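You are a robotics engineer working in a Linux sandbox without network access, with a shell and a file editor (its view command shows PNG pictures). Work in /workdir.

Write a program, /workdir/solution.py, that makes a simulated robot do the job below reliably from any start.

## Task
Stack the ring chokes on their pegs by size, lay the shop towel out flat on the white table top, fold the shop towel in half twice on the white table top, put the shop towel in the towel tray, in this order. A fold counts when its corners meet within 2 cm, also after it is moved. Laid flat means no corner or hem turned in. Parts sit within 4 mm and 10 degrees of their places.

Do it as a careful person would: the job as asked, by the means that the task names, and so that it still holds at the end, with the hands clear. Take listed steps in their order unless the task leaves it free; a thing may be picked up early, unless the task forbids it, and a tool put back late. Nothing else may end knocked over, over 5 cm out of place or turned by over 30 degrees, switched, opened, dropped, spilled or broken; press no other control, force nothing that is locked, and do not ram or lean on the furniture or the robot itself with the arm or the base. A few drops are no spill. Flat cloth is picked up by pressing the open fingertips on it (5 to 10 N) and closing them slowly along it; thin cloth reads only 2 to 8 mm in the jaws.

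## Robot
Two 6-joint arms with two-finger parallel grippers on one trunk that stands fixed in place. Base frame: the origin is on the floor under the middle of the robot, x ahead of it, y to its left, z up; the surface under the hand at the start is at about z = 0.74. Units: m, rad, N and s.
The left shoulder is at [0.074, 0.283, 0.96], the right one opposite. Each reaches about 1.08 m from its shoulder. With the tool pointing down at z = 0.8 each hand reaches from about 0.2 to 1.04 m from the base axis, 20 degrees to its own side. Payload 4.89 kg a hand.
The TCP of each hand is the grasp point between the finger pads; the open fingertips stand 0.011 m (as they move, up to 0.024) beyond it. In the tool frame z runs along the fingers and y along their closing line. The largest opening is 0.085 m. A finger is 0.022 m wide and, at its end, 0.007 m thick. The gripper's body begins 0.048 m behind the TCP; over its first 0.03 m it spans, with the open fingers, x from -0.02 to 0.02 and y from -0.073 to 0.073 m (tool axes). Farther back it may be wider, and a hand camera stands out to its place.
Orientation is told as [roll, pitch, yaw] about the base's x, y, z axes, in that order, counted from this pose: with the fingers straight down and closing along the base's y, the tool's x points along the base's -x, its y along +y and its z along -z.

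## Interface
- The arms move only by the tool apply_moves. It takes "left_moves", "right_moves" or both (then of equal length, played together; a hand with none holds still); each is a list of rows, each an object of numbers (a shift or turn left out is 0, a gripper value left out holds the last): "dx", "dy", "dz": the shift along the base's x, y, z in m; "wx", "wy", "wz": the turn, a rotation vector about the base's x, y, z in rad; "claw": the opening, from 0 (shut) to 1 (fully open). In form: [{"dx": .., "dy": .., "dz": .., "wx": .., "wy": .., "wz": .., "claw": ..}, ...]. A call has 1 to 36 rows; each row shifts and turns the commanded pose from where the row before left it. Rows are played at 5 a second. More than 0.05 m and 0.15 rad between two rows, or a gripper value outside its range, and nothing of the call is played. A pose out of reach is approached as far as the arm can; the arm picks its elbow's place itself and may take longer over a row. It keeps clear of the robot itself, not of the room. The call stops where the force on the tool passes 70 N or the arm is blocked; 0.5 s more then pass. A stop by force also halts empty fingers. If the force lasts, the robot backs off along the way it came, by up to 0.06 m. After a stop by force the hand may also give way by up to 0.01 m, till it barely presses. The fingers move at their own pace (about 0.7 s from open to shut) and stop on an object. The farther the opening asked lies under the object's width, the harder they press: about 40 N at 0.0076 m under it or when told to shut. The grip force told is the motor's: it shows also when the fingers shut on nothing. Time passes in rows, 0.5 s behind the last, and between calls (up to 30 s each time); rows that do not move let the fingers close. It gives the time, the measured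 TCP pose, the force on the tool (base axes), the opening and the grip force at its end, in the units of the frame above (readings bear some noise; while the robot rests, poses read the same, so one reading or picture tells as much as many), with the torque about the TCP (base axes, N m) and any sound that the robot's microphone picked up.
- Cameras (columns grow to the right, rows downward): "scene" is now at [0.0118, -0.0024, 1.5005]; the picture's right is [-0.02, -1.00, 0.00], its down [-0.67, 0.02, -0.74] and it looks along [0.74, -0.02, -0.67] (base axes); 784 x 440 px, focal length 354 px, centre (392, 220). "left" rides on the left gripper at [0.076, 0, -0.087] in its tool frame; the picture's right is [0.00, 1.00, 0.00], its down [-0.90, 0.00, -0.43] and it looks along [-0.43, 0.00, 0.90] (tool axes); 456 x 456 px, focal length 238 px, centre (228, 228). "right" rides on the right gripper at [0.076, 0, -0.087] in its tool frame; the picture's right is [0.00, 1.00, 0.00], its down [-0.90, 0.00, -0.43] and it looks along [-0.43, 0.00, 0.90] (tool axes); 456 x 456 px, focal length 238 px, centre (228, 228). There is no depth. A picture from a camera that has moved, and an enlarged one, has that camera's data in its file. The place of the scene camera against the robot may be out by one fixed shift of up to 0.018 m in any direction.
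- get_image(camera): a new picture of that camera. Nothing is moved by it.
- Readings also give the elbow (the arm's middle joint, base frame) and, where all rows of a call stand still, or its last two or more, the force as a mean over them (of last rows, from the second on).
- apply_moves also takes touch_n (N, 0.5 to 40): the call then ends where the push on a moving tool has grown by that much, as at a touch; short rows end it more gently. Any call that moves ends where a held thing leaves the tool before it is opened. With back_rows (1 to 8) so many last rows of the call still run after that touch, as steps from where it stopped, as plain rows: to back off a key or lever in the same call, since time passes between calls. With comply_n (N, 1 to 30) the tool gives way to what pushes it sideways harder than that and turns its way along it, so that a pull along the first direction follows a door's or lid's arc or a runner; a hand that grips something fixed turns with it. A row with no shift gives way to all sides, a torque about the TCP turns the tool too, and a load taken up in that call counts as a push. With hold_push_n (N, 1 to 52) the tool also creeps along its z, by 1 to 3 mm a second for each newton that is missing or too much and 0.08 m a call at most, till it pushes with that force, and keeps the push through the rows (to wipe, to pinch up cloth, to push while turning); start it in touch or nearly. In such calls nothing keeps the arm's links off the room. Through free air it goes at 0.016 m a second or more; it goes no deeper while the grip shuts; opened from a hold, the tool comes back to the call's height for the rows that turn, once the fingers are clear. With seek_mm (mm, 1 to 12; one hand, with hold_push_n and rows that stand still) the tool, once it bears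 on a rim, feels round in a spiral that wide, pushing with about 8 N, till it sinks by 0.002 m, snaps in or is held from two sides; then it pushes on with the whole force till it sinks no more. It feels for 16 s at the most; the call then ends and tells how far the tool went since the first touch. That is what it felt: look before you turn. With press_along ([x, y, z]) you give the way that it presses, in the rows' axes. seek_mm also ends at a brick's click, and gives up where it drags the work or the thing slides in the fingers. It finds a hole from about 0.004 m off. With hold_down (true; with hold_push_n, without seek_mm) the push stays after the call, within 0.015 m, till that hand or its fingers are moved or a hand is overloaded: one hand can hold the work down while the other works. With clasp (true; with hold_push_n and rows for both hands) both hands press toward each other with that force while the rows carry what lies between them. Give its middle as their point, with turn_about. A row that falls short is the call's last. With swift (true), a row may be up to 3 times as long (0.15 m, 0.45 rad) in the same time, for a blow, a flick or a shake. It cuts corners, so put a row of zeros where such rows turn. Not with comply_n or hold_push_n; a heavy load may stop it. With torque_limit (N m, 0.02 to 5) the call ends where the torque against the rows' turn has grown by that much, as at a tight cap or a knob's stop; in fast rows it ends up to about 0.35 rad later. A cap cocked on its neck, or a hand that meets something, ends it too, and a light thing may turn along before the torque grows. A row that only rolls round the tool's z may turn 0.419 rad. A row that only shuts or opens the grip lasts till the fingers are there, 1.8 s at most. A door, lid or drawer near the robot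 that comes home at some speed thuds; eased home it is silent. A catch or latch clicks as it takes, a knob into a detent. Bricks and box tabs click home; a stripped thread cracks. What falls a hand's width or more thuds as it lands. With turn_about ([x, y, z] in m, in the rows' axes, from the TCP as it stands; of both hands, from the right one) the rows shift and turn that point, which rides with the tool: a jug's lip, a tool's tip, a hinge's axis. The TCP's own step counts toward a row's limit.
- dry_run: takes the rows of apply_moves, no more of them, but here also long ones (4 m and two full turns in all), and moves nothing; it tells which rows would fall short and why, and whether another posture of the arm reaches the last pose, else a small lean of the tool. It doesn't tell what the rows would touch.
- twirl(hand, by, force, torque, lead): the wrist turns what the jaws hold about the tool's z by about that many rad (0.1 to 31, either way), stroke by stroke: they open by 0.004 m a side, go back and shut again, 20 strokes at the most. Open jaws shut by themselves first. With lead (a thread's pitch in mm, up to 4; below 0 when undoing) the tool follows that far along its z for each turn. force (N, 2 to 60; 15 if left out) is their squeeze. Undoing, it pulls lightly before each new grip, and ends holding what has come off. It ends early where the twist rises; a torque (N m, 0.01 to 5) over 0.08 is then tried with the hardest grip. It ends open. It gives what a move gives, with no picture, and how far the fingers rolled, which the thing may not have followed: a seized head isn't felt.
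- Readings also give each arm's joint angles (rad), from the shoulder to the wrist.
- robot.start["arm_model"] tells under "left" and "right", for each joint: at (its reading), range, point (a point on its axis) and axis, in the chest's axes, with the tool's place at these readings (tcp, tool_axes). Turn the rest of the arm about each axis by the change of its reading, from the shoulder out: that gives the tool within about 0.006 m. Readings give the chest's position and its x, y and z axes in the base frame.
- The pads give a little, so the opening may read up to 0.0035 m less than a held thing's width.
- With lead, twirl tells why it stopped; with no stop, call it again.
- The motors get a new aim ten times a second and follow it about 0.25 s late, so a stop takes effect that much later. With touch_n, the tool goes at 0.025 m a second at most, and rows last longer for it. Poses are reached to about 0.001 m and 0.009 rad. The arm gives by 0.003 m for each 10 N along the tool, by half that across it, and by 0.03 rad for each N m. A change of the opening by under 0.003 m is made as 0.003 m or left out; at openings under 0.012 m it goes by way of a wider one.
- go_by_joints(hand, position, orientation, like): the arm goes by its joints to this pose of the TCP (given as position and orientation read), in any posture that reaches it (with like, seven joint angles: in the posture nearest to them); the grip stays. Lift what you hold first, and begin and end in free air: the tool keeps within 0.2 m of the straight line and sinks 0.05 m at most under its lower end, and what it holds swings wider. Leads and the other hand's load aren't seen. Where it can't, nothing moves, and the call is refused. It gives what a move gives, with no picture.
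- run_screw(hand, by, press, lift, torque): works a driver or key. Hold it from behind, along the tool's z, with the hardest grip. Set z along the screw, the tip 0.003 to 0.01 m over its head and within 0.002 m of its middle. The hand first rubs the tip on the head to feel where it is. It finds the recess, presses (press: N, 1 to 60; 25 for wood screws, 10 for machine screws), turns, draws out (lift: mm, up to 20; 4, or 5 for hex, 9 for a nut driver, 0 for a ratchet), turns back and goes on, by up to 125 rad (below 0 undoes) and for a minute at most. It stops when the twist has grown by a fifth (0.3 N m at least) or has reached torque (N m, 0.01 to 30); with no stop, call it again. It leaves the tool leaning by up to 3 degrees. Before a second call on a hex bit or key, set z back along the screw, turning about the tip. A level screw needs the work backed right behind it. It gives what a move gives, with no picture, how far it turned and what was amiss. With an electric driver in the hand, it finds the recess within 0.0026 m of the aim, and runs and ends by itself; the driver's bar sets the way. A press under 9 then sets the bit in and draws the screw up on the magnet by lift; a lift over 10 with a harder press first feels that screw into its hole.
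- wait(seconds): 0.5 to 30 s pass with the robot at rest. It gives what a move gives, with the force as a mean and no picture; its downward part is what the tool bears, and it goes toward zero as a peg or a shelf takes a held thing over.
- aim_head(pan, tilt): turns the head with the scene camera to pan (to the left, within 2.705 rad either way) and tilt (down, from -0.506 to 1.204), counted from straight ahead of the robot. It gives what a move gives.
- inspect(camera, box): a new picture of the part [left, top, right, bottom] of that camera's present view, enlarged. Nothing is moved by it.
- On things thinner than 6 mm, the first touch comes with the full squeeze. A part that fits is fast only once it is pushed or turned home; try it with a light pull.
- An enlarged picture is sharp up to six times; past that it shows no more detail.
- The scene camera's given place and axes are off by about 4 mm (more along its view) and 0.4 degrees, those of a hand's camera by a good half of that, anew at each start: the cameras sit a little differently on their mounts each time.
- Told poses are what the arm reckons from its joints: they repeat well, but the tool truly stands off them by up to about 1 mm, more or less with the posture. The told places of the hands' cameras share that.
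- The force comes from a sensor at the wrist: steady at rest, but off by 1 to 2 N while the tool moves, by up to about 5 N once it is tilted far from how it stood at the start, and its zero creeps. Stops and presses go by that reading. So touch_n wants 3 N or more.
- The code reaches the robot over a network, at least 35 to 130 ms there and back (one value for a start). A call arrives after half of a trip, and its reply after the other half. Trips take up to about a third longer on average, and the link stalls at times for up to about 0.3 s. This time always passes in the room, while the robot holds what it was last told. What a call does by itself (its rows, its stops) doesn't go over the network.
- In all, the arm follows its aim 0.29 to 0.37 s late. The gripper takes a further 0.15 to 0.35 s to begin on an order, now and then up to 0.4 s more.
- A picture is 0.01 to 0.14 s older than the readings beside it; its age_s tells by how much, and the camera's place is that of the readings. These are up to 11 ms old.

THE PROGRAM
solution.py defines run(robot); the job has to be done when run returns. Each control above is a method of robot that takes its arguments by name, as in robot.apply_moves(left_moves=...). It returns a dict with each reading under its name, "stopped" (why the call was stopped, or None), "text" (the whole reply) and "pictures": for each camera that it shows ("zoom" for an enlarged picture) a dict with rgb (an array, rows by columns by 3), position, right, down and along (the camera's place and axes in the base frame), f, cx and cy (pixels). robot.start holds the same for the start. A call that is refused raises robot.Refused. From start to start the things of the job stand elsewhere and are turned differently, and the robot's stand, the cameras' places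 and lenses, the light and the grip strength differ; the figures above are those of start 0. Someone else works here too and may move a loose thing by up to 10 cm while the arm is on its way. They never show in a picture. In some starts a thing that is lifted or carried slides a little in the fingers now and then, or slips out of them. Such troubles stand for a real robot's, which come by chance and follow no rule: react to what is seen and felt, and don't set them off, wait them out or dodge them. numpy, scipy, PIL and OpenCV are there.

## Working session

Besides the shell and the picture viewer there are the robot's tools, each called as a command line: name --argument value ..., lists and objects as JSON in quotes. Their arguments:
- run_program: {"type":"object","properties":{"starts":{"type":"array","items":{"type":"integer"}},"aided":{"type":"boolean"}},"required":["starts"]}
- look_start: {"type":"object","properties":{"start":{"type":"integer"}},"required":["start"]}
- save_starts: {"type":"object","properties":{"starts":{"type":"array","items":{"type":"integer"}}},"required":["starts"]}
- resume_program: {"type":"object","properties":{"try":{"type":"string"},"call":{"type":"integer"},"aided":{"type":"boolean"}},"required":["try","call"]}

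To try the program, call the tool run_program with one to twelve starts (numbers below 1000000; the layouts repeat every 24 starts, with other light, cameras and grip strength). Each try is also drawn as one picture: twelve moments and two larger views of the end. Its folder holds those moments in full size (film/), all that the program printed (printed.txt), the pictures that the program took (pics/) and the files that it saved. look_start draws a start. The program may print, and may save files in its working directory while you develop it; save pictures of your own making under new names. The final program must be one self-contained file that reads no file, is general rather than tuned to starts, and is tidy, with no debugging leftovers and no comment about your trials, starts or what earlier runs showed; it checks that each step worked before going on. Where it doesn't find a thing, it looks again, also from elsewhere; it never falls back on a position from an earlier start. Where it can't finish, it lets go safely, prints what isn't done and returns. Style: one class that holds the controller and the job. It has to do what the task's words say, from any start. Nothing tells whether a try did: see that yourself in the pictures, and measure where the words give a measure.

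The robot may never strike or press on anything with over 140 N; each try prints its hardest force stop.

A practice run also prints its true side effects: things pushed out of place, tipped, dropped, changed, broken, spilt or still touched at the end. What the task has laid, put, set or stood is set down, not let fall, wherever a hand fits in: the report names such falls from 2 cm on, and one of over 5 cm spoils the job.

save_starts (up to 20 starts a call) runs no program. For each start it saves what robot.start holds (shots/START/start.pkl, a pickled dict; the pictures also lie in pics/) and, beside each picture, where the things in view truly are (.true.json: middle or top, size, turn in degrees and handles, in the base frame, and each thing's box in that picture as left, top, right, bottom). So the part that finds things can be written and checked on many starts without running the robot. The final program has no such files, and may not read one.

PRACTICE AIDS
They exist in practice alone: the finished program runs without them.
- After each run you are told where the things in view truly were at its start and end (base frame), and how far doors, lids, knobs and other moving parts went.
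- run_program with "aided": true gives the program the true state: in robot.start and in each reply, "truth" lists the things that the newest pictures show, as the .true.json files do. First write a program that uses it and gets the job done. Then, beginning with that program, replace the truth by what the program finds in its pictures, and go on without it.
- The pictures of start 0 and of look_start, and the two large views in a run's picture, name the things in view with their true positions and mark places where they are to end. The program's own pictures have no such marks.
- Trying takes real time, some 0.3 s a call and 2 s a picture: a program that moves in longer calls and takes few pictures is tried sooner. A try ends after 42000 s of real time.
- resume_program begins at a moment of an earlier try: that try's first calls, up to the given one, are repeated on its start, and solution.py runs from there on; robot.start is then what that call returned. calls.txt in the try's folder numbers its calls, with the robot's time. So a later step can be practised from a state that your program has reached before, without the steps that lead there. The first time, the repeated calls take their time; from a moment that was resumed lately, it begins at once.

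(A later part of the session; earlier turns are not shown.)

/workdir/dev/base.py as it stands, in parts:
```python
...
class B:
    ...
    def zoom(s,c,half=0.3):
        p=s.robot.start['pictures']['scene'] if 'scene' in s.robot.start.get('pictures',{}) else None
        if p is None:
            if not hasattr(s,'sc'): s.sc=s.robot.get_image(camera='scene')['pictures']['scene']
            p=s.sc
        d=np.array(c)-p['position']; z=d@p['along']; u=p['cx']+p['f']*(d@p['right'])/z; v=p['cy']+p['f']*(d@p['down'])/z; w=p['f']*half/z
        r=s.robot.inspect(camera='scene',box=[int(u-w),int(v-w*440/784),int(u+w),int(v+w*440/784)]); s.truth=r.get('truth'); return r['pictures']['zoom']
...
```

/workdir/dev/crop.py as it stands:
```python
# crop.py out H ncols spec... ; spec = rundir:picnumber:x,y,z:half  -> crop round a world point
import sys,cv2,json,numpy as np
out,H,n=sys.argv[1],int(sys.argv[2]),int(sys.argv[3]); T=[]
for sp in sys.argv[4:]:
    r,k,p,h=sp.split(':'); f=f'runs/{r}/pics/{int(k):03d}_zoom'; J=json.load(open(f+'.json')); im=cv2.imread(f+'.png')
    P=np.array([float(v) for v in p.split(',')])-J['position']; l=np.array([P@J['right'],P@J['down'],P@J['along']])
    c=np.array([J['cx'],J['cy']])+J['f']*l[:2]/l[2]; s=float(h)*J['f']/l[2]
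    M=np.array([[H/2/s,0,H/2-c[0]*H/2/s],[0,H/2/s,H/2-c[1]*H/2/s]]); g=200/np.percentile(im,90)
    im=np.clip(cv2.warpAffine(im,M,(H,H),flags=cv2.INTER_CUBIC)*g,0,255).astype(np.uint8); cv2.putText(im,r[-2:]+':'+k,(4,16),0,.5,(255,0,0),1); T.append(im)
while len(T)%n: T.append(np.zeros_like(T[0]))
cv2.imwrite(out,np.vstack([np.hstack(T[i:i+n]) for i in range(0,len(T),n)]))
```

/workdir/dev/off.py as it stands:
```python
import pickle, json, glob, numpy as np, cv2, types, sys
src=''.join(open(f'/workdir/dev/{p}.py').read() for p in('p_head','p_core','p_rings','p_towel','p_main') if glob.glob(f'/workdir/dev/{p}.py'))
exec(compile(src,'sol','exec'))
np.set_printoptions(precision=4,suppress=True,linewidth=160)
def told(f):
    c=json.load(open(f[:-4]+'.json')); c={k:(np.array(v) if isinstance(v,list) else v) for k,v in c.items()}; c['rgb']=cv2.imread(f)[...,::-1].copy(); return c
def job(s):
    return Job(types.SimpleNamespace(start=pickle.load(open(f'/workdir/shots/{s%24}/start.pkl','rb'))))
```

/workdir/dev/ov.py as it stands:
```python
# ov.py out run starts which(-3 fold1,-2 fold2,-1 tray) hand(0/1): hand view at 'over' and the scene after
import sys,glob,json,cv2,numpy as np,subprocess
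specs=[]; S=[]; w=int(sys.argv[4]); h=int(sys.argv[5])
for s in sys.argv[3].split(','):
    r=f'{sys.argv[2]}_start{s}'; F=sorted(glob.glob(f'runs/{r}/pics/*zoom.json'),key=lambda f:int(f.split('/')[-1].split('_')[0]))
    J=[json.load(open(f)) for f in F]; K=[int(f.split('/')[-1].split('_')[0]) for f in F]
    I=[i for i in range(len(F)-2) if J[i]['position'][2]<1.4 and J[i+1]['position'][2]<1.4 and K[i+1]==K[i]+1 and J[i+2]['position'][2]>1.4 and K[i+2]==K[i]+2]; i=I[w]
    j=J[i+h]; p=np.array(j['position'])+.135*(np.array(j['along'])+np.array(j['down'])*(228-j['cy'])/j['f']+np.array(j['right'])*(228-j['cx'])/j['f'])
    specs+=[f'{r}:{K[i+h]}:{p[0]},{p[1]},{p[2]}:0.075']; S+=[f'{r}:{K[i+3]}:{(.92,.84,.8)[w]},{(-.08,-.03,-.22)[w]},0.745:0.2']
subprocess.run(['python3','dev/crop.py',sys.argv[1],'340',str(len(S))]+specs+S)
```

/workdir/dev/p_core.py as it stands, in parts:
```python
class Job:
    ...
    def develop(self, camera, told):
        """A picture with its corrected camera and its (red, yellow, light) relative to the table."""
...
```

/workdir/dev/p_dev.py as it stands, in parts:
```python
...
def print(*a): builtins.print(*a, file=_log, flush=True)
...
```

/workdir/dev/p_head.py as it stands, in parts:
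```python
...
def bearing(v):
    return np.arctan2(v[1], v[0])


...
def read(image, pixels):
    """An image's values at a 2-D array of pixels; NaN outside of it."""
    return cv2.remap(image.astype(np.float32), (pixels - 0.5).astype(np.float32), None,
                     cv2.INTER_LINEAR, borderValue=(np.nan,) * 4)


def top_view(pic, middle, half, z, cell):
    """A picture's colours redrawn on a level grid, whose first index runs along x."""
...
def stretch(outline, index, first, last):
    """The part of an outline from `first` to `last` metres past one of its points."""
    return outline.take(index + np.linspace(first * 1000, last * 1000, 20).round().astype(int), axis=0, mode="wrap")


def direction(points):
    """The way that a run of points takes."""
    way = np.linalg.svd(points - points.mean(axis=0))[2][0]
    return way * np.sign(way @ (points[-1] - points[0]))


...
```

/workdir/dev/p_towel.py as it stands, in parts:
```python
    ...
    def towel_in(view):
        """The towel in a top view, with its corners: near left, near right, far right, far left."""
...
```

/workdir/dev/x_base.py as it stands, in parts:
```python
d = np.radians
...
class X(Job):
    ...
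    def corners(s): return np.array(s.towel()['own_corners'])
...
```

View /workdir/dev/v.png

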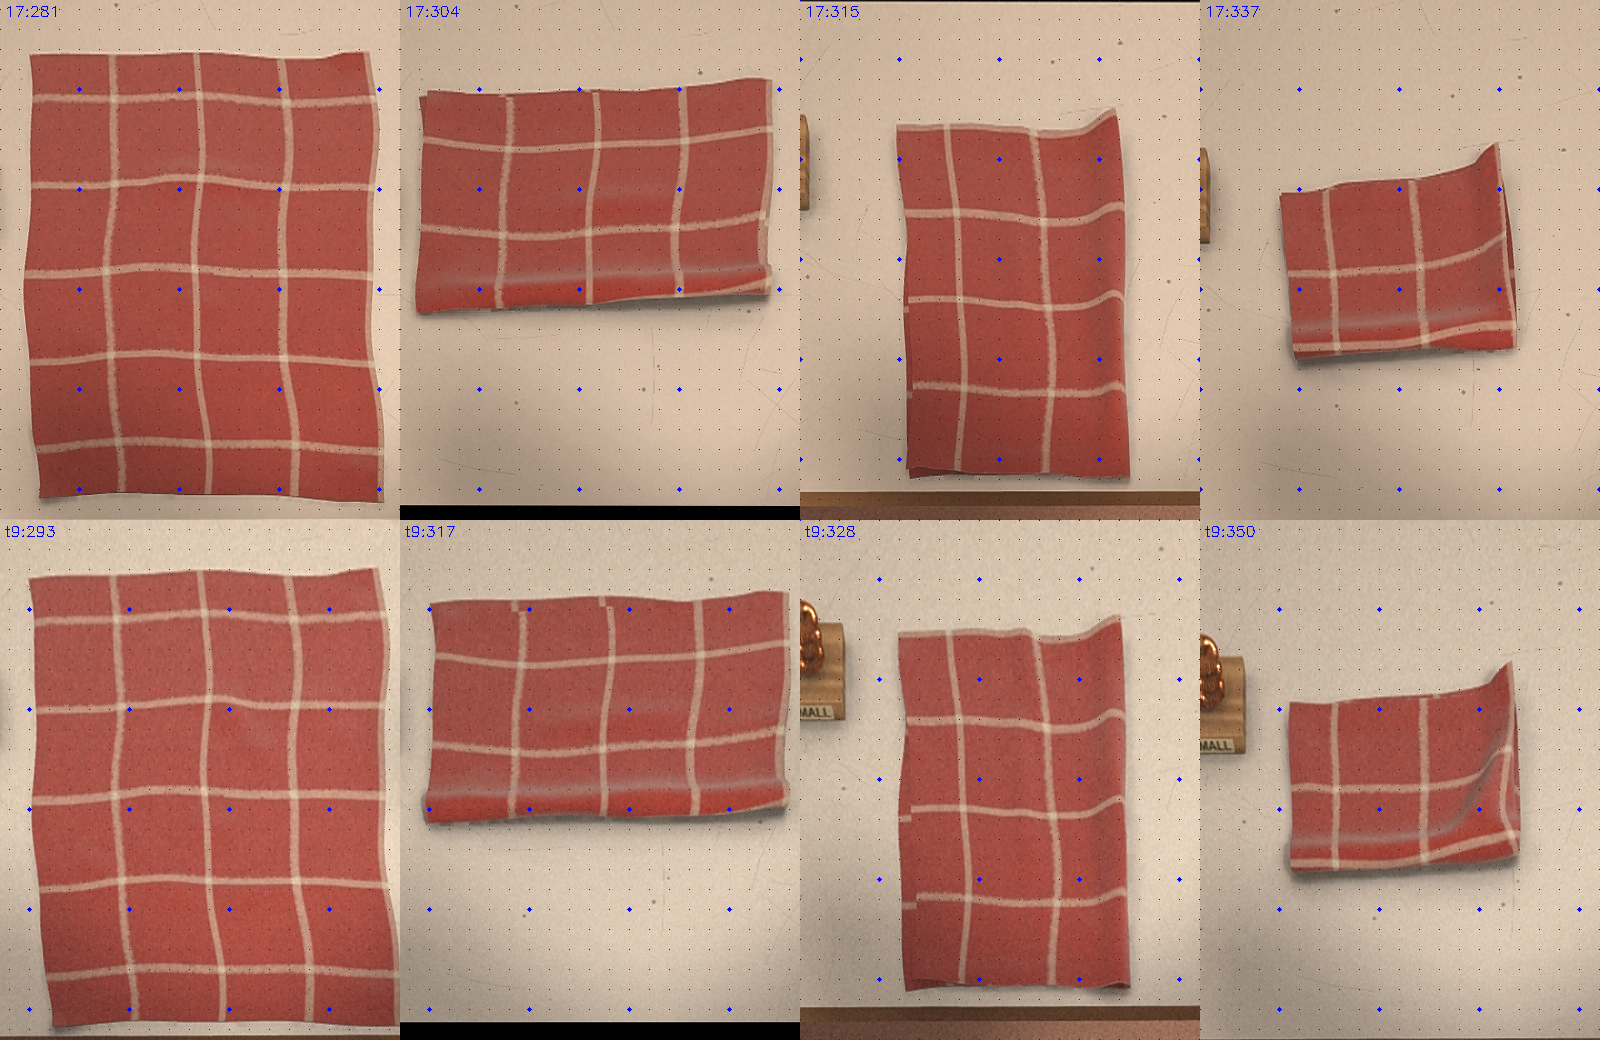

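```bash
cd /workdir && cat dev/f1.py; cat dev/t16.py | head -40; python3 dev/ov.py dev/v.png 027 0,37,46,9,34 -3 0
```

```text
import sys,re,glob,numpy as np
np.set_printoptions(linewidth=200,precision=0,suppress=True)
def C(l): return np.array(eval(l.split()[-1]))
def tips(l): return np.array([eval(t) for t in re.findall(r'w[\d.]+ (\[.*?\])',l)])
def nums(l): return np.array([float(v) for v in re.search(r'\[(.*?)\]',l).group(1).split()])
for f in sorted(glob.glob(f'runs/{sys.argv[1]}_start*/log.txt'),key=lambda f:int(re.search(r'start(\d+)',f).group(1))):
    L=open(f).read().split('\n'); n=re.search(r'start(\d+)',f).group(1)
    I=[i for i,l in enumerate(L) if l.startswith('  plan')]
    if not I: continue
    i=I[0]; e=[l for l in L[:i] if l.startswith('  ends')][-1]; c0=C(e); tk=L[i-1]; c1=C(tk); T=tips(tk); P=nums(L[i]); ov=next(l for l in L[i:] if l.startswith('  over')); c2=C(ov); E=tips(ov); c3=C(next(l for l in L[i:] if l.startswith('  folded')))
    S=P[4:12].reshape(4,2); s=f'{n:>3}'
    for k,(a,b,sa,sb) in enumerate(((3,2,0,3),(0,1,1,2))):
        bite=(T[k,0]-c1[a,0])*.81+(c1[a,2]-T[k,2])*.58; b2=np.hypot(c2[a,0]-E[k,0],c2[a,2]-E[k,2])
        s+=f' | {"LR"[k]} farerr{S[sb,0]-c0[b,0]:3.0f} hemerr{nums(e)[2*k]-c0[a,0]:3.0f} len{c0[b,0]-c0[a,0]:4d} tip{T[k,0]} far-end{c0[b,0]-E[k,0]:3d} bite{bite:3.0f},{b2:3.0f} lean{float(re.findall(r"lean([.0-9]+)",ov)[k]):.2f} K{c3[a,0]-E[k,0]-b2:3.0f} creep{c3[b,0]-c0[b,0]:2d} res{c3[a,0]-c3[b,0]:4d} z{c3[a,2]-741}'
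    print(s)
from off import *
import time
d='/workdir/runs/025_start35/pics/'
j=job(35); j.scene=told(d+'004_scene.png'); j.table=j.find_table(j.develop('scene',j.scene))
pic=j.develop('scene',told(d+'010_zoom.png')) 
for n in ('005','010','013'): print(n,told(d+n+'_zoom.png')['position'])
F=sorted(glob.glob(d+'*zoom.png')); pic=j.develop('scene',told(F[1])); j.overview=j.table_view(pic,j.table.mean(0),np.ptp(j.table,axis=0)/2,.748,.002)
L=F[2:6]; j.travel=lambda *a,**k:None; j.look=lambda *a:j.develop('left',told(L.pop(0)))
CALIBRATION_VIEWS=CALIBRATION_VIEWS[:4]; j.calibrate.__func__.__globals__['CALIBRATION_VIEWS']=CALIBRATION_VIEWS
t=time.time(); j.calibrate(pic); print(time.time()-t); print(pickle.load(open('/workdir/runs/025_start35/state.pkl','rb'))['mount'])
```

View /workdir/dev/v.png

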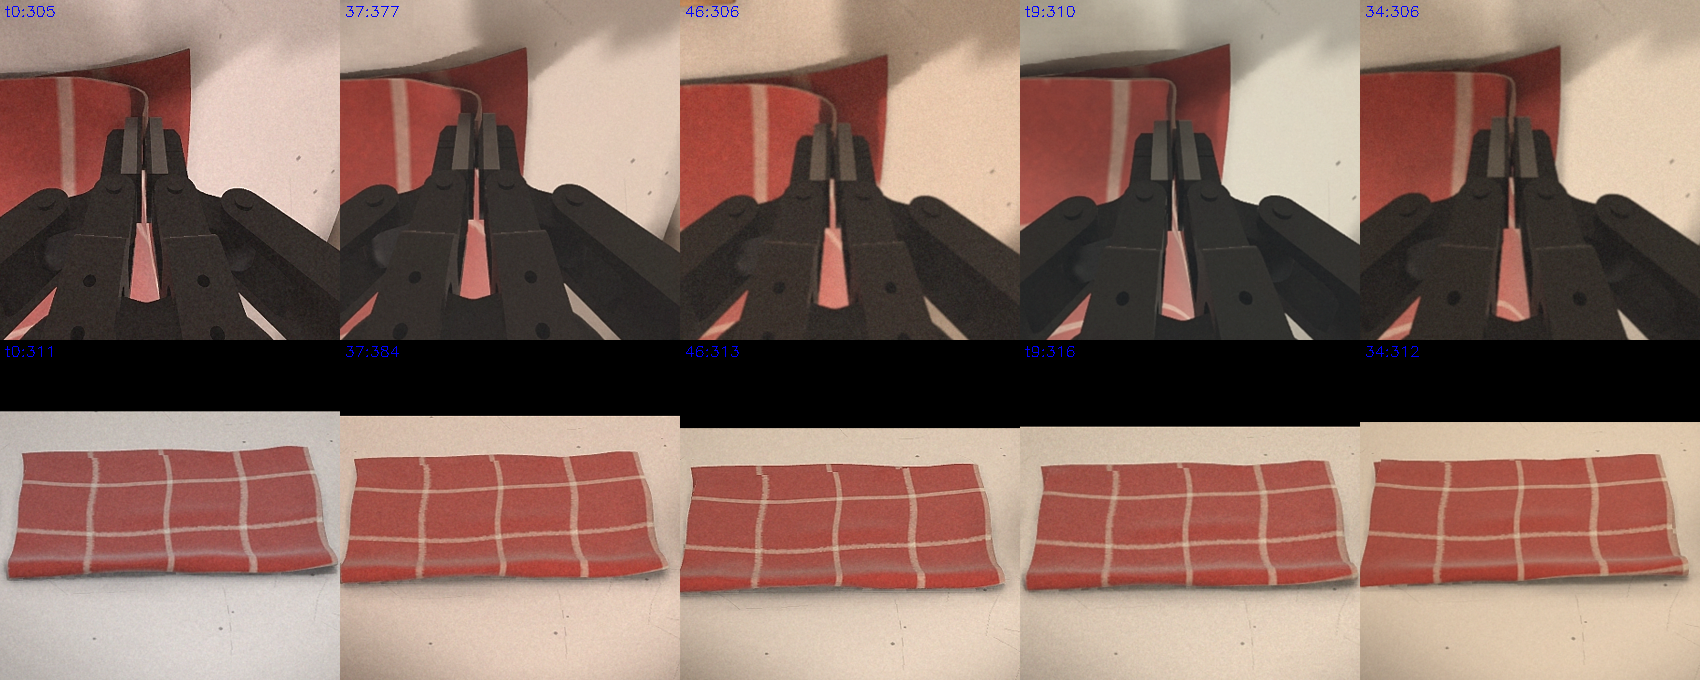

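```bash
cd /workdir/dev && cat off.py; cat > t17.py <<'EOF'
from off import *
import re,json
np.set_printoptions(linewidth=200,precision=1,suppress=True)
for run in ('026','027'):
  for f in sorted(glob.glob(f'/workdir/runs/{run}_start*/log.txt'),key=lambda f:int(re.search(r'start(\d+)',f).group(1))):
    L=open(f).read().split('\n'); n=int(re.search(r'start(\d+)',f).group(1)); d=f[:-7]
    I=[i for i,l in enumerate(L) if l.startswith('  plan')]
    if len(I)<2: continue
    st=pickle.load(open(d+'state.pkl','rb')); j=job(0); j.__dict__.update({k:v for k,v in st.items() if k!='start'})
    F=sorted(glob.glob(d+'pics/*zoom.json'),key=lambda f:int(f.split('/')[-1].split('_')[0])); J=[json.load(open(f)) for f in F]; K=[int(f.split('/')[-1].split('_')[0]) for f in F]
    H=[i for i in range(len(F)-2) if J[i]['position'][2]<1.4 and J[i+1]['position'][2]<1.4 and K[i+1]==K[i]+1 and J[i+2]['position'][2]>1.4 and K[i+2]==K[i]+2]
    i=H[-2]-2
    pic=j.develop('scene',told(F[i][:-4]+'png')); t=j.towel_in(top_view(pic,(0.78,0),0.31,j.table_z+.004,.001))
    e=[l for l in L[:I[1]] if l.startswith('  ends')][-1]; c=np.array(eval(e.split()[-1]))/1000
    true=bearing((c[0]+c[1]-c[2]-c[3])[:2]); old=bearing(t.corners[3]-t.corners[0])
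    out=[]
    for a,b in ((.04,.31),(.06,.28)):
        out.append(bearing(direction(stretch(t.outline,t.indices[1],a,b))))
    o2=bearing(direction(stretch(t.outline,t.indices[0],-.03,-.32)))
    c3=np.array(eval(next(l for l in L[I[1]:] if l.startswith('  folded')).split()[-1]))
    print(run,n,K[i],'x351: old-true',round((old-true)*351,1),'crease-true',(np.array(out)-true)*351,'hemfit',round((o2-true)*351,1),'moved-still',(c3[2]+c3[3]-c3[0]-c3[1])[:2]/2)
EOF
python3 t17.py
```

```text
import pickle, json, glob, numpy as np, cv2, types, sys
src=''.join(open(f'/workdir/dev/{p}.py').read() for p in('p_head','p_core','p_rings','p_towel','p_main') if glob.glob(f'/workdir/dev/{p}.py'))
exec(compile(src,'sol','exec'))
np.set_printoptions(precision=4,suppress=True,linewidth=160)
def told(f):
    c=json.load(open(f[:-4]+'.json')); c={k:(np.array(v) if isinstance(v,list) else v) for k,v in c.items()}; c['rgb']=cv2.imread(f)[...,::-1].copy(); return c
def job(s):
    return Job(types.SimpleNamespace(start=pickle.load(open(f'/workdir/shots/{s%24}/start.pkl','rb'))))
026 2 339 x351: old-true -8.2 crease-true [-3.  -2.3] hemfit -12.5 moved-still [-5.5 -7. ]
026 3 319 x351: old-true -3.6 crease-true [-2.  -1.7] hemfit -10.4 moved-still [-8.  -3.5]
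026 4 342 x351: old-true -4.9 crease-true [4.1 6.1] hemfit -12.1 moved-still [-7. -4.]
026 5 344 x351: old-true -7.0 crease-true [-1.2 -0.3] hemfit -9.5 moved-still [-4.5 -7. ]
026 6 340 x351: old-true -4.8 crease-true [-2.7 -2.3] hemfit -11.9 moved-still [-3. -5.]
026 7 321 x351: old-true -5.8 crease-true [-2.6 -2.4] hemfit -10.1 moved-still [-4.5 -5.5]
026 8 334 x351: old-true -3.1 crease-true [-2.9 -2.5] hemfit -11.6 moved-still [-3.5 -3.5]
026 9 341 x351: old-true -11.8 crease-true [1.3 3. ] hemfit -13.1 moved-still [-6.  -8.5]
026 15 340 x351: old-true -3.8 crease-true [-0.5 -1.1] hemfit -8.2 moved-still [-1.5 -4.5]
026 17 335 x351: old-true 1.9 crease-true [-8.1 -9.5] hemfit -8.3 moved-still [-9.5  2.5]
027 0 331 x351: old-true -3.2 crease-true [-5.4 -5.9] hemfit -12.5 moved-still [ 8.5 -4. ]
027 1 358 x351: old-true 4.2 crease-true [-5.  -6.6] hemfit -2.6 moved-still [1. 6.]
027 9 335 x351: old-true -0.2 crease-true [-4.8 -5.2] hemfit -9.5 moved-still [ 2.  -1.5]
027 17 323 x351: old-true 4.9 crease-true [-3.6 -5.2] hemfit -1.5 moved-still [2.5 7. ]
027 34 331 x351: old-true 6.2 crease-true [-4.  -4.9] hemfit -0.4 moved-still [-0.5  7. ]
027 36 329 x351: old-true 4.4 crease-true [-3.3 -4.5] hemfit -2.9 moved-still [3. 6.]
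027 37 403 x351: old-true -2.9 crease-true [-4.7 -4.8] hemfit -13.0 moved-still [ 5.5 -2. ]
027 46 332 x351: old-true -7.0 crease-true [-2.6 -2.3] hemfit -12.7 moved-still [ 0.5 -4.5]
```

```bash
cd /workdir && for n in 0 1 37 36; do echo "== $n"; grep -E "^choke|thread|seek|LOST|hover" runs/027_start$n/log.txt | cut -c1-110 | sed 's/stopped in row.*//' | awk '/^choke/{printf "\n"} {printf "%s |", $0}' | sed 's/  */ /g' | cut -c1-330; echo; done
```

```text
== 0

choke 1 [0.98 0.406 0.763 1.222 0.014 0.038] 0.013 78.7 | hover [-0.6 0.3 0. ] 1.0 m[ 0.6 -0.5 0.5] tilt 0 | thread -0.3 [0. 0.6 0.4] [-0.3 -0.5] |
choke 0 [ 0.809 0.217 0.765 1.571 -0. -0. ] 0.016 105.0 | hover [ 0.3 -0.1 0. ] 1.0 s[ 0.5 -0.2 1. ] tilt 0 | thread -0.1 [0. 0.1 1.1] [0.5 0.1] |
choke 0 [0.78 0.436 0.765 1.571 0. 0. ] 0.058 128.9 | hover [-0. 0.2 0. ] 1.0 s[0.2 0.2 1. ] tilt 0 | thread -0.5 [-0.1 -0.4 0.4] [-0.2 -0.1] |
choke 2 [ 0.776 0.099 0.762 1.571 -0. -0. ] 0.026 148.0 | hover [0. 0.4 0. ] 1.0 l[0.4 0.4 0.5] tilt 0 | thread 55.7 [ 0. 0.9 -1. ] [-0.2 0.8] | seek t: 187.8 | thread -0.2 [-1.1 -0.4 1.1] [0.4 1.3] |
choke 2 [ 0.755 0.327 0.762 1.571 -0. -0. ] 0.022 190.6 | hover [ 0. -0.2 0. ] 1.0 l[0.4 0. 0.5] tilt 0 | thread 38.6 [ 0.1 0.3 -1. ] [0.1 0.2] | seek t: 234.3 None -0.002198744257962848 | thread -2.2 [ 0.9 -0.8 4.3] [-1.4 0.4] |
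choke 1 [ 0.685 0.082 0.764 1.571 -0. -0. ] 0.069 237.8 | hover [-0.1 0.2 0. ] 1.0 m[0.4 0. 0.5] tilt 0 | thread -0.7 [0.7 0.1 0.1] [0. 0.1] |
choke 1 [ 0.669 0.302 0.764 1.571 -0. -0. ] 0.086 260.2 | hover [-0.4 -0.4 0. ] 1.0 m[ 1. -0.7 0.5] tilt 0 | thread -0.9 [-0.4 0.4 0.6] [0.4 0.4] |
choke 2 [0.66 0.425 0.762 1.571 0. 0. ] 0.168 280.9 | hover [ 0.2 -0. 0. ] 1.0 l[ 0.6 -0.2 0.5] tilt 0 | thread 20.7 [-0.5 -0.7 -0.3] [0.4 0.1] | seek t: 321.3 None -0.001100500514863878 | thread -1.1 [-4. 0.6 7.8] [ 0.9 -0.8] |
choke 0 [ 0.644 0.179 0.765 1.571 -0. -0. ] 0.185 324.7 | hover [ 0.2 -0.3 0. ] 1.0 s[ 1.1 -0.1 1. ] tilt 0 | thread -1.0 [-0.9 0.7 0.9] [ 0. -0.1] |

== 1

choke 1 [ 0.914 0.418 0.764 1.571 -0. -0. ] 0.015 76.9 | hover [-0.6 -0.1 0. ] 1.0 m[1.7 0.3 1. ] tilt 0 | thread 50.1 [-1.3 0.1 0.7] [0.1 0.5] | seek t: 106.5 | thread -0.3 [-0.2 -0.3 0.7] [-0. 0.3] |
choke 2 [ 0.875 0.083 0.763 1.571 -0. -0. ] 0.032 109.0 | hover [0.1 0.3 0. ] 1.0 l[1.4 0.3 1. ] tilt 0 | thread 5.6 [-0.9 0.7 0.2] [0. 0.3] | seek t: 132.2 | thread 5.4 [-0.3 0.2 1. ] [-1.3 0.8] | seek t: 150.5 None 0.004400417162426451 | thread 4.4 [-5. 0.3 1.7] [0.6 0.6] |
choke 2 [ 0.81 0.155 0.763 1.571 -0. -0. ] 0.018 162.2 | hover [-0.2 0.1 0. ] 1.0 l[ 1.6 -0.2 1. ] tilt 0 | thread 56.5 [-0.4 0.6 2. ] [ 0.2 -0.3] | seek t: 184.3 | thread -0.0 [-1. 0.2 1.6] [-0.2 0. ] |
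choke 1 [ 0.79 0.036 0.764 1.571 -0. -0. ] 0.021 186.8 | hover [-0.4 0. 0. ] 1.0 m[1.5 0.2 1. ] tilt 0 | thread 34.5 [-0.9 0.9 1.4] [-0.3 -0.7] | seek t: 213.6 | thread -0.8 [1.1 0.5 0.8] [-1.6 0.1] |
choke 0 [0.786 0.431 0.765 1.571 0. 0. ] 0.076 216.3 | hover [0.2 0.1 0. ] 1.0 s[ 1.7 -0.5 1.5] tilt 0 | thread 41.4 [-0.1 0.5 -0.2] [0. 0.1] | seek t: 255.2 None -0.0025997160128108376 | thread -2.6 [ 3.5 -0.4 4.8] [-1.4 0.8] |
choke 0 [ 0.764 0.222 0.765 1.571 -0. -0. ] 0.041 258.2 | hover [-0.5 0.2 0. ] 1.0 s[ 1. -0.3 1.5] tilt 0 | thread -0.2 [0. 0.3 0.9] [ 0.2 -0.6] |
choke 2 [ 0.759 0.299 0.763 1.571 -0. -0. ] 0.036 281.2 | hover [-0.4 0.1 0. ] 1.0 l[ 0.7 -0.4 1. ] tilt 0 | thread -0.3 [-0.3 0.6 0.8] [-0.1 0.4] |
choke 1 [ 0.662 0.263 0.764 1.571 -0. -0. ] 0.064 304.9 | hover [-0.4 0.2 0. ] 1.0 m[1.5 0.3 1. ] tilt 0 | thread -0.8 [-0.3 0.6 1.2] [ 0.1 -0.1] |
choke 2 [ 0.632 0.366 0.763 1.571 -0. -0. ] 0.192 324.7 | hover [-0.5 0.2 0. ] 1.0 l[ 1.2 -0.2 1. ] tilt 0 | thread -0.7 [-0.8 0.9 1.2] [-0. 0.2] |
choke 0 [ 0.71 0.035 0.765 1.571 -0. -0. ] 0.049 359.2 | hover [-0.2 -0.2 0. ] 1.0 s[ 1.3 -0.1 1.5] tilt 0 | thread -1.0 [-0.4 0.2 1.3] [ 0.7 -0.4] |

== 37

choke 0 [ 0.855 0.404 0.765 1.571 -0. -0. ] 0.036 77.2 | hover [-0.4 -0.4 0. ] 1.0 s[ 1. -0.5 0.7] tilt 0 | thread -0.3 [ 0.4 -0.4 1.1] [-0. 0.2] |
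choke 1 [ 0.819 0.321 0.764 1.571 -0. -0. ] 0.015 102.0 | hover [-0.3 0. 0. ] 1.0 m[0.7 0.4 0.2] tilt 0 | thread 55.2 [-0.3 0.1 -0.4] [-0.1 -0.1] | seek t: 141.3 None 0.004299948647363494 | thread 4.1 [ 0. -0.2 0.4] [-0.9 1.5] | seek t: 155.4 | thread 3.7 [ 1. -0.2 1.3] [-1.3 1. ] |
choke 0 [0.843 0.258 0.765 0.175 0. 0. ] 0.012 167.3 | hover [0.1 0.2 0. ] 1.0 s[0.6 0.5 0.7] tilt 0 | thread 28.4 [ 0.1 -0.1 -0.2] [0. 0.4] | seek t: 203.7 None -0.0017001255471010834 | thread -1.7 [-1.8 0.1 7.2] [-1.6 1.1] |
choke 2 [ 0.774 0.08 0.762 1.571 -0. -0. ] 0.053 206.7 | hover [-0.6 0.1 0. ] 1.0 l[ 0.8 -0.5 0.2] tilt 0 | thread 55.8 [ 0.1 -0.4 -0.9] [-0.3 -0.3] | seek t: 242.3 | thread -1.8 [-0.5 0. 1.2] [-1.3 0.2] |
choke 1 [ 0.761 0.205 0.764 1.571 -0. -0. ] 0.028 244.9 | hover [-0.4 0.4 0. ] 1.0 m[ 1.1 -0.3 0.2] tilt 0 |
choke 2 [ 0.733 0.288 0.762 1.571 -0. -0. ] 0.031 259.7 | hover [-0.3 0.2 0. ] 1.0 l[ 0.3 -0.4 0.2] tilt 0 | thread -0.6 [-0.7 -0.2 0.9] [ 0.6 -0.1] |
choke 1 [ 0.728 0.129 0.764 1.571 -0. -0. ] 0.052 285.1 | hover [-0.3 -0. 0. ] 1.0 m[ 0.7 -0.1 0.2] tilt 0 | LOST |
choke 1 [ 0.76 0.17 0.764 1.571 -0. -0. ] 0.035 301.8 | hover [-0.3 0.1 0. ] 1.0 m[ 0.4 -0.1 0.2] tilt 0 | LOST |
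choke 1 [ 0.77 0.181 0.764 1.571 -0. -0. ] 0.039 321.5 | hover [-0.4 -0.1 0. ] 1.0 m[0.9 0.3 0.2] tilt 0 | thread 49.8 [ 0.4 -0.1 -0.9] [-0. 0.3] | seek t: 348.6 | thread -0.8 [0.9 0.4 0.5] [-1.4 0.6] |
choke 2 [0.698 0.439 0.762 1.571 0. 0. ] 0.074 351.2 | hover [-0.3 -0.1 0. ] 1.0 l[ 1.4 -0.6 0.2] tilt 0 | thread -0.7 [0.7 0.4 0.8] [0.2 0.2] |
choke 1 [ 0.673 0.213 0.764 1.571 -0. -0. ] 0.087 369.7 | hover [-0.3 -0.1 0. ] 1.0 m[ 0.8 -0.5 0.2] tilt 0 | thread -0.5 [-0.1 0.5 0.7] [-0.5 -0.1] |
choke 0 [ 0.645 0.045 0.765 1.571 -0. -0. ] 0.046 394.1 | hover [-0.4 0. 0. ] 1.0 s[ 0.7 -0.1 0.7] tilt 0 | thread -0.9 [ 0.4 -0.2 1.1] [-0.4 -0.4] |
choke 1 [ 0.647 0.333 0.764 1.571 -0. -0. ] 0.173 418.2 | hover [-0.4 -0. 0. ] 1.0 m[ 0.5 -0.5 0.2] tilt 0 | thread 20.2 [-0.1 -0.1 -0.2] [ 0.6 -0.3] | seek t: 456.8 None 0.0008991135114653215 | thread 0.9 [ 9.6 -3.3 3.5] [-0.7 -1. ] |

== 36

choke 0 [ 0.82 0.229 0.765 1.571 -0. -0. ] 0.018 77.4 | hover [0.1 0.2 0. ] 1.0 s[0.2 0.2 0.7] tilt 0 | thread -0.1 [0.4 0.6 1.3] [ 0.2 -0.2] |
choke 1 [ 0.817 0.343 0.764 1.571 -0. -0. ] 0.017 103.7 | hover [-0.3 -0.1 0. ] 1.0 m[ 0.3 -0.2 0.2] tilt 0 |
choke 1 [0.851 0.434 0.764 1.571 0. 0. ] 0.051 119.7 | hover [-0. -0.1 0. ] 1.0 m[ 0.3 -0.8 0.2] tilt 0 | thread -0.0 [ 0.2 -0.2 0.5] [0.2 0.5] |
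choke 2 [ 0.784 0.124 0.762 1.571 -0. -0. ] 0.044 146.6 | hover [0.7 0.4 0. ] 1.0 l[0.5 0.2 0.2] tilt 0 | thread 0.0 [ 0.3 -0.3 1.2] [-0.5 0.2] |
choke 1 [ 0.753 0.04 0.764 1.571 -0. -0. ] 0.092 168.3 | hover [ 0.2 -0.3 0. ] 1.0 m[ 0.5 -0.1 0.2] tilt 0 | thread -0.5 [-1.1 0.5 1.9] [0.1 0.1] |
choke 0 [ 0.738 0.381 0.765 1.571 -0. -0. ] 0.024 188.9 | hover [0.1 0.1 0. ] 1.0 s[0.7 0.5 0.7] tilt 0 | thread -0.6 [-0.2 0.1 1.4] [0.3 0.4] |
choke 2 [ 0.735 0.246 0.762 1.571 -0. -0. ] 0.026 205.9 | hover [ 0.3 -0. 0. ] 1.0 l[ 0.6 -0.2 0.2] tilt 0 | thread -0.6 [-0.2 0.3 1.2] [-0.3 0.4] |
choke 0 [ 0.654 0.167 0.765 1.571 -0. -0. ] 0.034 226.6 | hover [ 0. -0.1 0. ] 1.0 s[1. 0.3 0.7] tilt 0 | thread -1.1 [-0.4 0.2 0.9] [0.5 0. ] |
choke 2 [ 0.652 0.371 0.762 1.571 -0. -0. ] 0.106 250.3 | hover [ 0.1 -0.1 0. ] 1.0 l[0.4 0.3 0.2] tilt 0 | thread -1.1 [-0.2 0.3 2. ] [ 0.1 -0.2] |
choke 1 [ 0.643 0.234 0.764 1.571 -0. -0. ] 0.183 270.6 | hover [0.4 0. 0. ] 1.0 m[1.2 0. 0.2] tilt 0 | thread -1.0 [ 0. -0.5 1.6] [-0. -0.1] |
```

```bash
cd /workdir && cat > dev/sk.py <<'EOF'
import sys,re,glob,pickle,numpy as np,types
np.set_printoptions(linewidth=200,precision=1,suppress=True)
A=[]
for run in sys.argv[1:]:
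  for f in sorted(glob.glob(f'runs/{run}_start*/log.txt')):
    T=open(f).read()
    if 'RINGS' not in T: continue
    hov=np.array([[float(v) for v in m.split()] for m in re.findall(r'hover .*? [lms]\[(.*?)\]',T)]); hov=np.median(hov,0)
    st=pickle.load(open(f[:-7]+'state.pkl','rb')); P=np.array([p.xy for p in st['pegs']])*1000; P-=np.array([[920,179],[920,239],[920,308.7]]); P[:,1]-=50*(P[0,1]>25)
    n=len(re.findall(r'thread \d\d',T)); N=len(re.findall('width',T))
    S=[[float(v) for v in m.split()] for m in re.findall(r'seek .*\n  thread \S+ \[.*?\] \[(.*?)\]',T)]; A+=S
    print(f[5:16],'hits',n,'of',N,'hover',hov[:2],'peg(end)-true-hover',(P-hov[:2]).ravel())
print(np.mean(A,0),np.std(A,0),len(A))
EOF
python3 dev/sk.py 026 027
```

```text
026_start0/ hits 3 of 9 hover [ 0.4 -0.1] peg(end)-true-hover [-0.4  0.2 -0.4 -0.4  0.4 -0.2]
026_start1/ hits 1 of 9 hover [ 1.4 -0.2] peg(end)-true-hover [-0.3 -0.3 -0.2 -0.1 -1.   0.1]
026_start15 hits 1 of 11 hover [0.8 1.1] peg(end)-true-hover [-1.4  0.  -0.4  0.6 -0.2  1. ]
026_start17 hits 2 of 10 hover [-0.7  0.5] peg(end)-true-hover [ 1.  -0.4  0.4 -0.3  1.   0.5]
026_start2/ hits 1 of 10 hover [-0.6 -1.5] peg(end)-true-hover [-0.2 -0.3  0.2 -0.  -0.2 -0.4]
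026_start3/ hits 0 of 9 hover [ 0.4 -0.3] peg(end)-true-hover [ 0.2  0.1  0.4  0.3 -0.5  0.3]
026_start4/ hits 5 of 9 hover [-1.1  0. ] peg(end)-true-hover [ 0.8 -0.4  1.   0.4  1.3  1. ]
026_start5/ hits 1 of 10 hover [-1.   0.3] peg(end)-true-hover [ 0.1  0.1  0.3 -0.1  0.3  0.2]
026_start6/ hits 1 of 10 hover [-0.5 -0.6] peg(end)-true-hover [-0.1 -0.5  0.8 -0.1  0.1  0.3]
026_start7/ hits 4 of 9 hover [1.2 0.9] peg(end)-true-hover [-1.  -0.5 -0.3  0.1 -0.3  0.1]
026_start8/ hits 3 of 9 hover [-0.7 -1.1] peg(end)-true-hover [0.  0.1 0.  0.  0.2 0.1]
026_start9/ hits 0 of 11 hover [-0.7  0. ] peg(end)-true-hover [-0.   0.4  0.3  0.   0.1  0.2]
027_start0/ hits 3 of 9 hover [ 0.5 -0.1] peg(end)-true-hover [-0.8 -0.6  0.3 -0.3 -0.   0.3]
027_start1/ hits 4 of 10 hover [ 1.4 -0.2] peg(end)-true-hover [-0.7 -0.5 -1.1 -0.2 -0.9  0.2]
027_start17 hits 0 of 9 hover [-0.5  0.5] peg(end)-true-hover [ 0.4 -0.4  0.5 -0.5  0.5  0.5]
027_start34 hits 2 of 9 hover [-0.1  0. ] peg(end)-true-hover [-0.1 -0.6  0.1 -0.2  0.2  0.3]
027_start36 hits 0 of 10 hover [0.5 0.1] peg(end)-true-hover [-0.6 -0.5  0.  -0.1 -0.5  0.2]
027_start37 hits 5 of 13 hover [ 0.7 -0.3] peg(end)-true-hover [-0.9  0.6 -1.3 -0.4 -0.3  0.4]
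027_start46 hits 2 of 10 hover [-0.7  1.5] peg(end)-true-hover [ 0.1 -0.7  0.6 -0.2 -0.  -0.2]
027_start9/ hits 0 of 10 hover [-0.9  0.1] peg(end)-true-hover [ 0.8  0.2  0.2 -0.1  0.2  0.5]
[0.2 0.3] [1.4 0.6] 41
```

```bash
cd /workdir && cp dev/p_towel.py dev/old_towel_q6.py && cp dev/p_rings.py dev/old_rings_r27.py && cp dev/p_main.py dev/old_main_r27.py && cp dev/p_head.py dev/old_head_r27.py && cat dev/ed.py && python3 - <<'EOF'
import glob,re
for f in sorted(glob.glob('runs/02[4-7]_start*/log.txt')):
    st=0; out=[]
    for l in open(f):
        if l.startswith('survey'):
            q=[float(v) for v in re.findall(r'\(\d, ([\d.]+),',l)]; out.append(f'{st}+{sum(v>.4 for v in q)}/{len(q)}')
        m=re.match(r'  thread (\S+)',l)
        if m and float(m.group(1))<3: st+=1
        if m and 3<float(m.group(1))<14: out.append('t'+m.group(1))
    if out: print(f[5:16],' '.join(out),end=' | ')
EOF
```

```text
def sub(path, old, new):
    s=open(path).read(); assert s.count(old)==1, (path, old, s.count(old)); open(path,'w').write(s.replace(old,new))
R,T,H,C,M='dev/p_rings.py','dev/p_towel.py','dev/p_head.py','dev/p_core.py','dev/p_main.py'
024_start34 0+9/9 9+0/0 | 024_start35 0+9/9 9+0/0 | 024_start36 0+9/9 9+0/0 | 024_start37 0+9/9 0+9/9 9+0/0 | 024_start38 0+9/9 9+0/0 | 024_start40 0+9/9 2+7/7 9+0/0 | 024_start42 0+9/9 2+7/7 9+0/0 | 024_start43 0+9/9 9+0/0 | 024_start44 0+9/9 6+3/3 6+3/3 6+3/3 t3.5 9+0/0 | 024_start45 0+9/9 9+0/0 | 024_start46 0+9/9 9+0/0 | 024_start47 0+8/9 8+1/1 9+0/0 | 025_start34 0+9/9 9+0/0 | 025_start35 0+9/9 9+0/0 | 025_start36 0+9/9 9+0/0 | 025_start37 0+9/9 0+9/9 t3.9 t3.6 0+9/9 2+7/7 9+0/0 | 025_start38 0+9/9 9+0/0 | 025_start40 0+9/9 3+6/6 9+0/0 | 025_start42 0+9/9 2+7/7 9+0/0 | 025_start43 0+9/9 0+9/9 1+8/8 9+0/0 | 025_start44 0+9/9 t3.4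 2+7/7 8+1/1 9+0/0 | 025_start45 0+9/9 9+0/0 | 025_start46 0+9/9 9+0/0 | 025_start47 0+8/10 2+6/8 8+1/1 9+0/0 | 026_start0/ 0+9/9 9+0/0 | 026_start1/ 0+9/9 8+1/1 9+0/0 | 026_start15 0+9/9 1+8/8 7+2/2 9+0/0 | 026_start17 0+9/9 2+7/7 9+0/0 | 026_start2/ 0+9/9 2+7/7 9+0/0 | 026_start3/ 0+9/9 9+0/0 | 026_start4/ 0+8/8 t12.0 8+1/1 9+0/0 | 026_start5/ 0+9/9 7+2/2 9+0/0 | 026_start6/ 0+9/9 1+8/8 9+0/0 | 026_start7/ 0+9/9 9+0/0 | 026_start8/ 0+9/9 t13.2 9+0/0 | 026_start9/ 0+9/9 0+9/9 7+2/2 9+0/0 | 027_start0/ 0+9/9 9+0/0 | 027_start1/ 0+9/9 t5.6 t5.4 t4.4 1+8/8 8+1/1 9+0/0 | 027_start17 0+9/9 9+0/0 | 027_start34 0+9/9 9+0/0 | 027_start36 0+9/9 1+8/8 9+0/0 | 027_start37 0+9/9 t4.1 t3.7 1+8/8 3+6/6 4+5/5 4+5/5 9+0/0 | 027_start46 0+9/9 6+3/3 9+0/0 | 027_start9/ 0+9/9 3+6/6 9+0/0 | 
```

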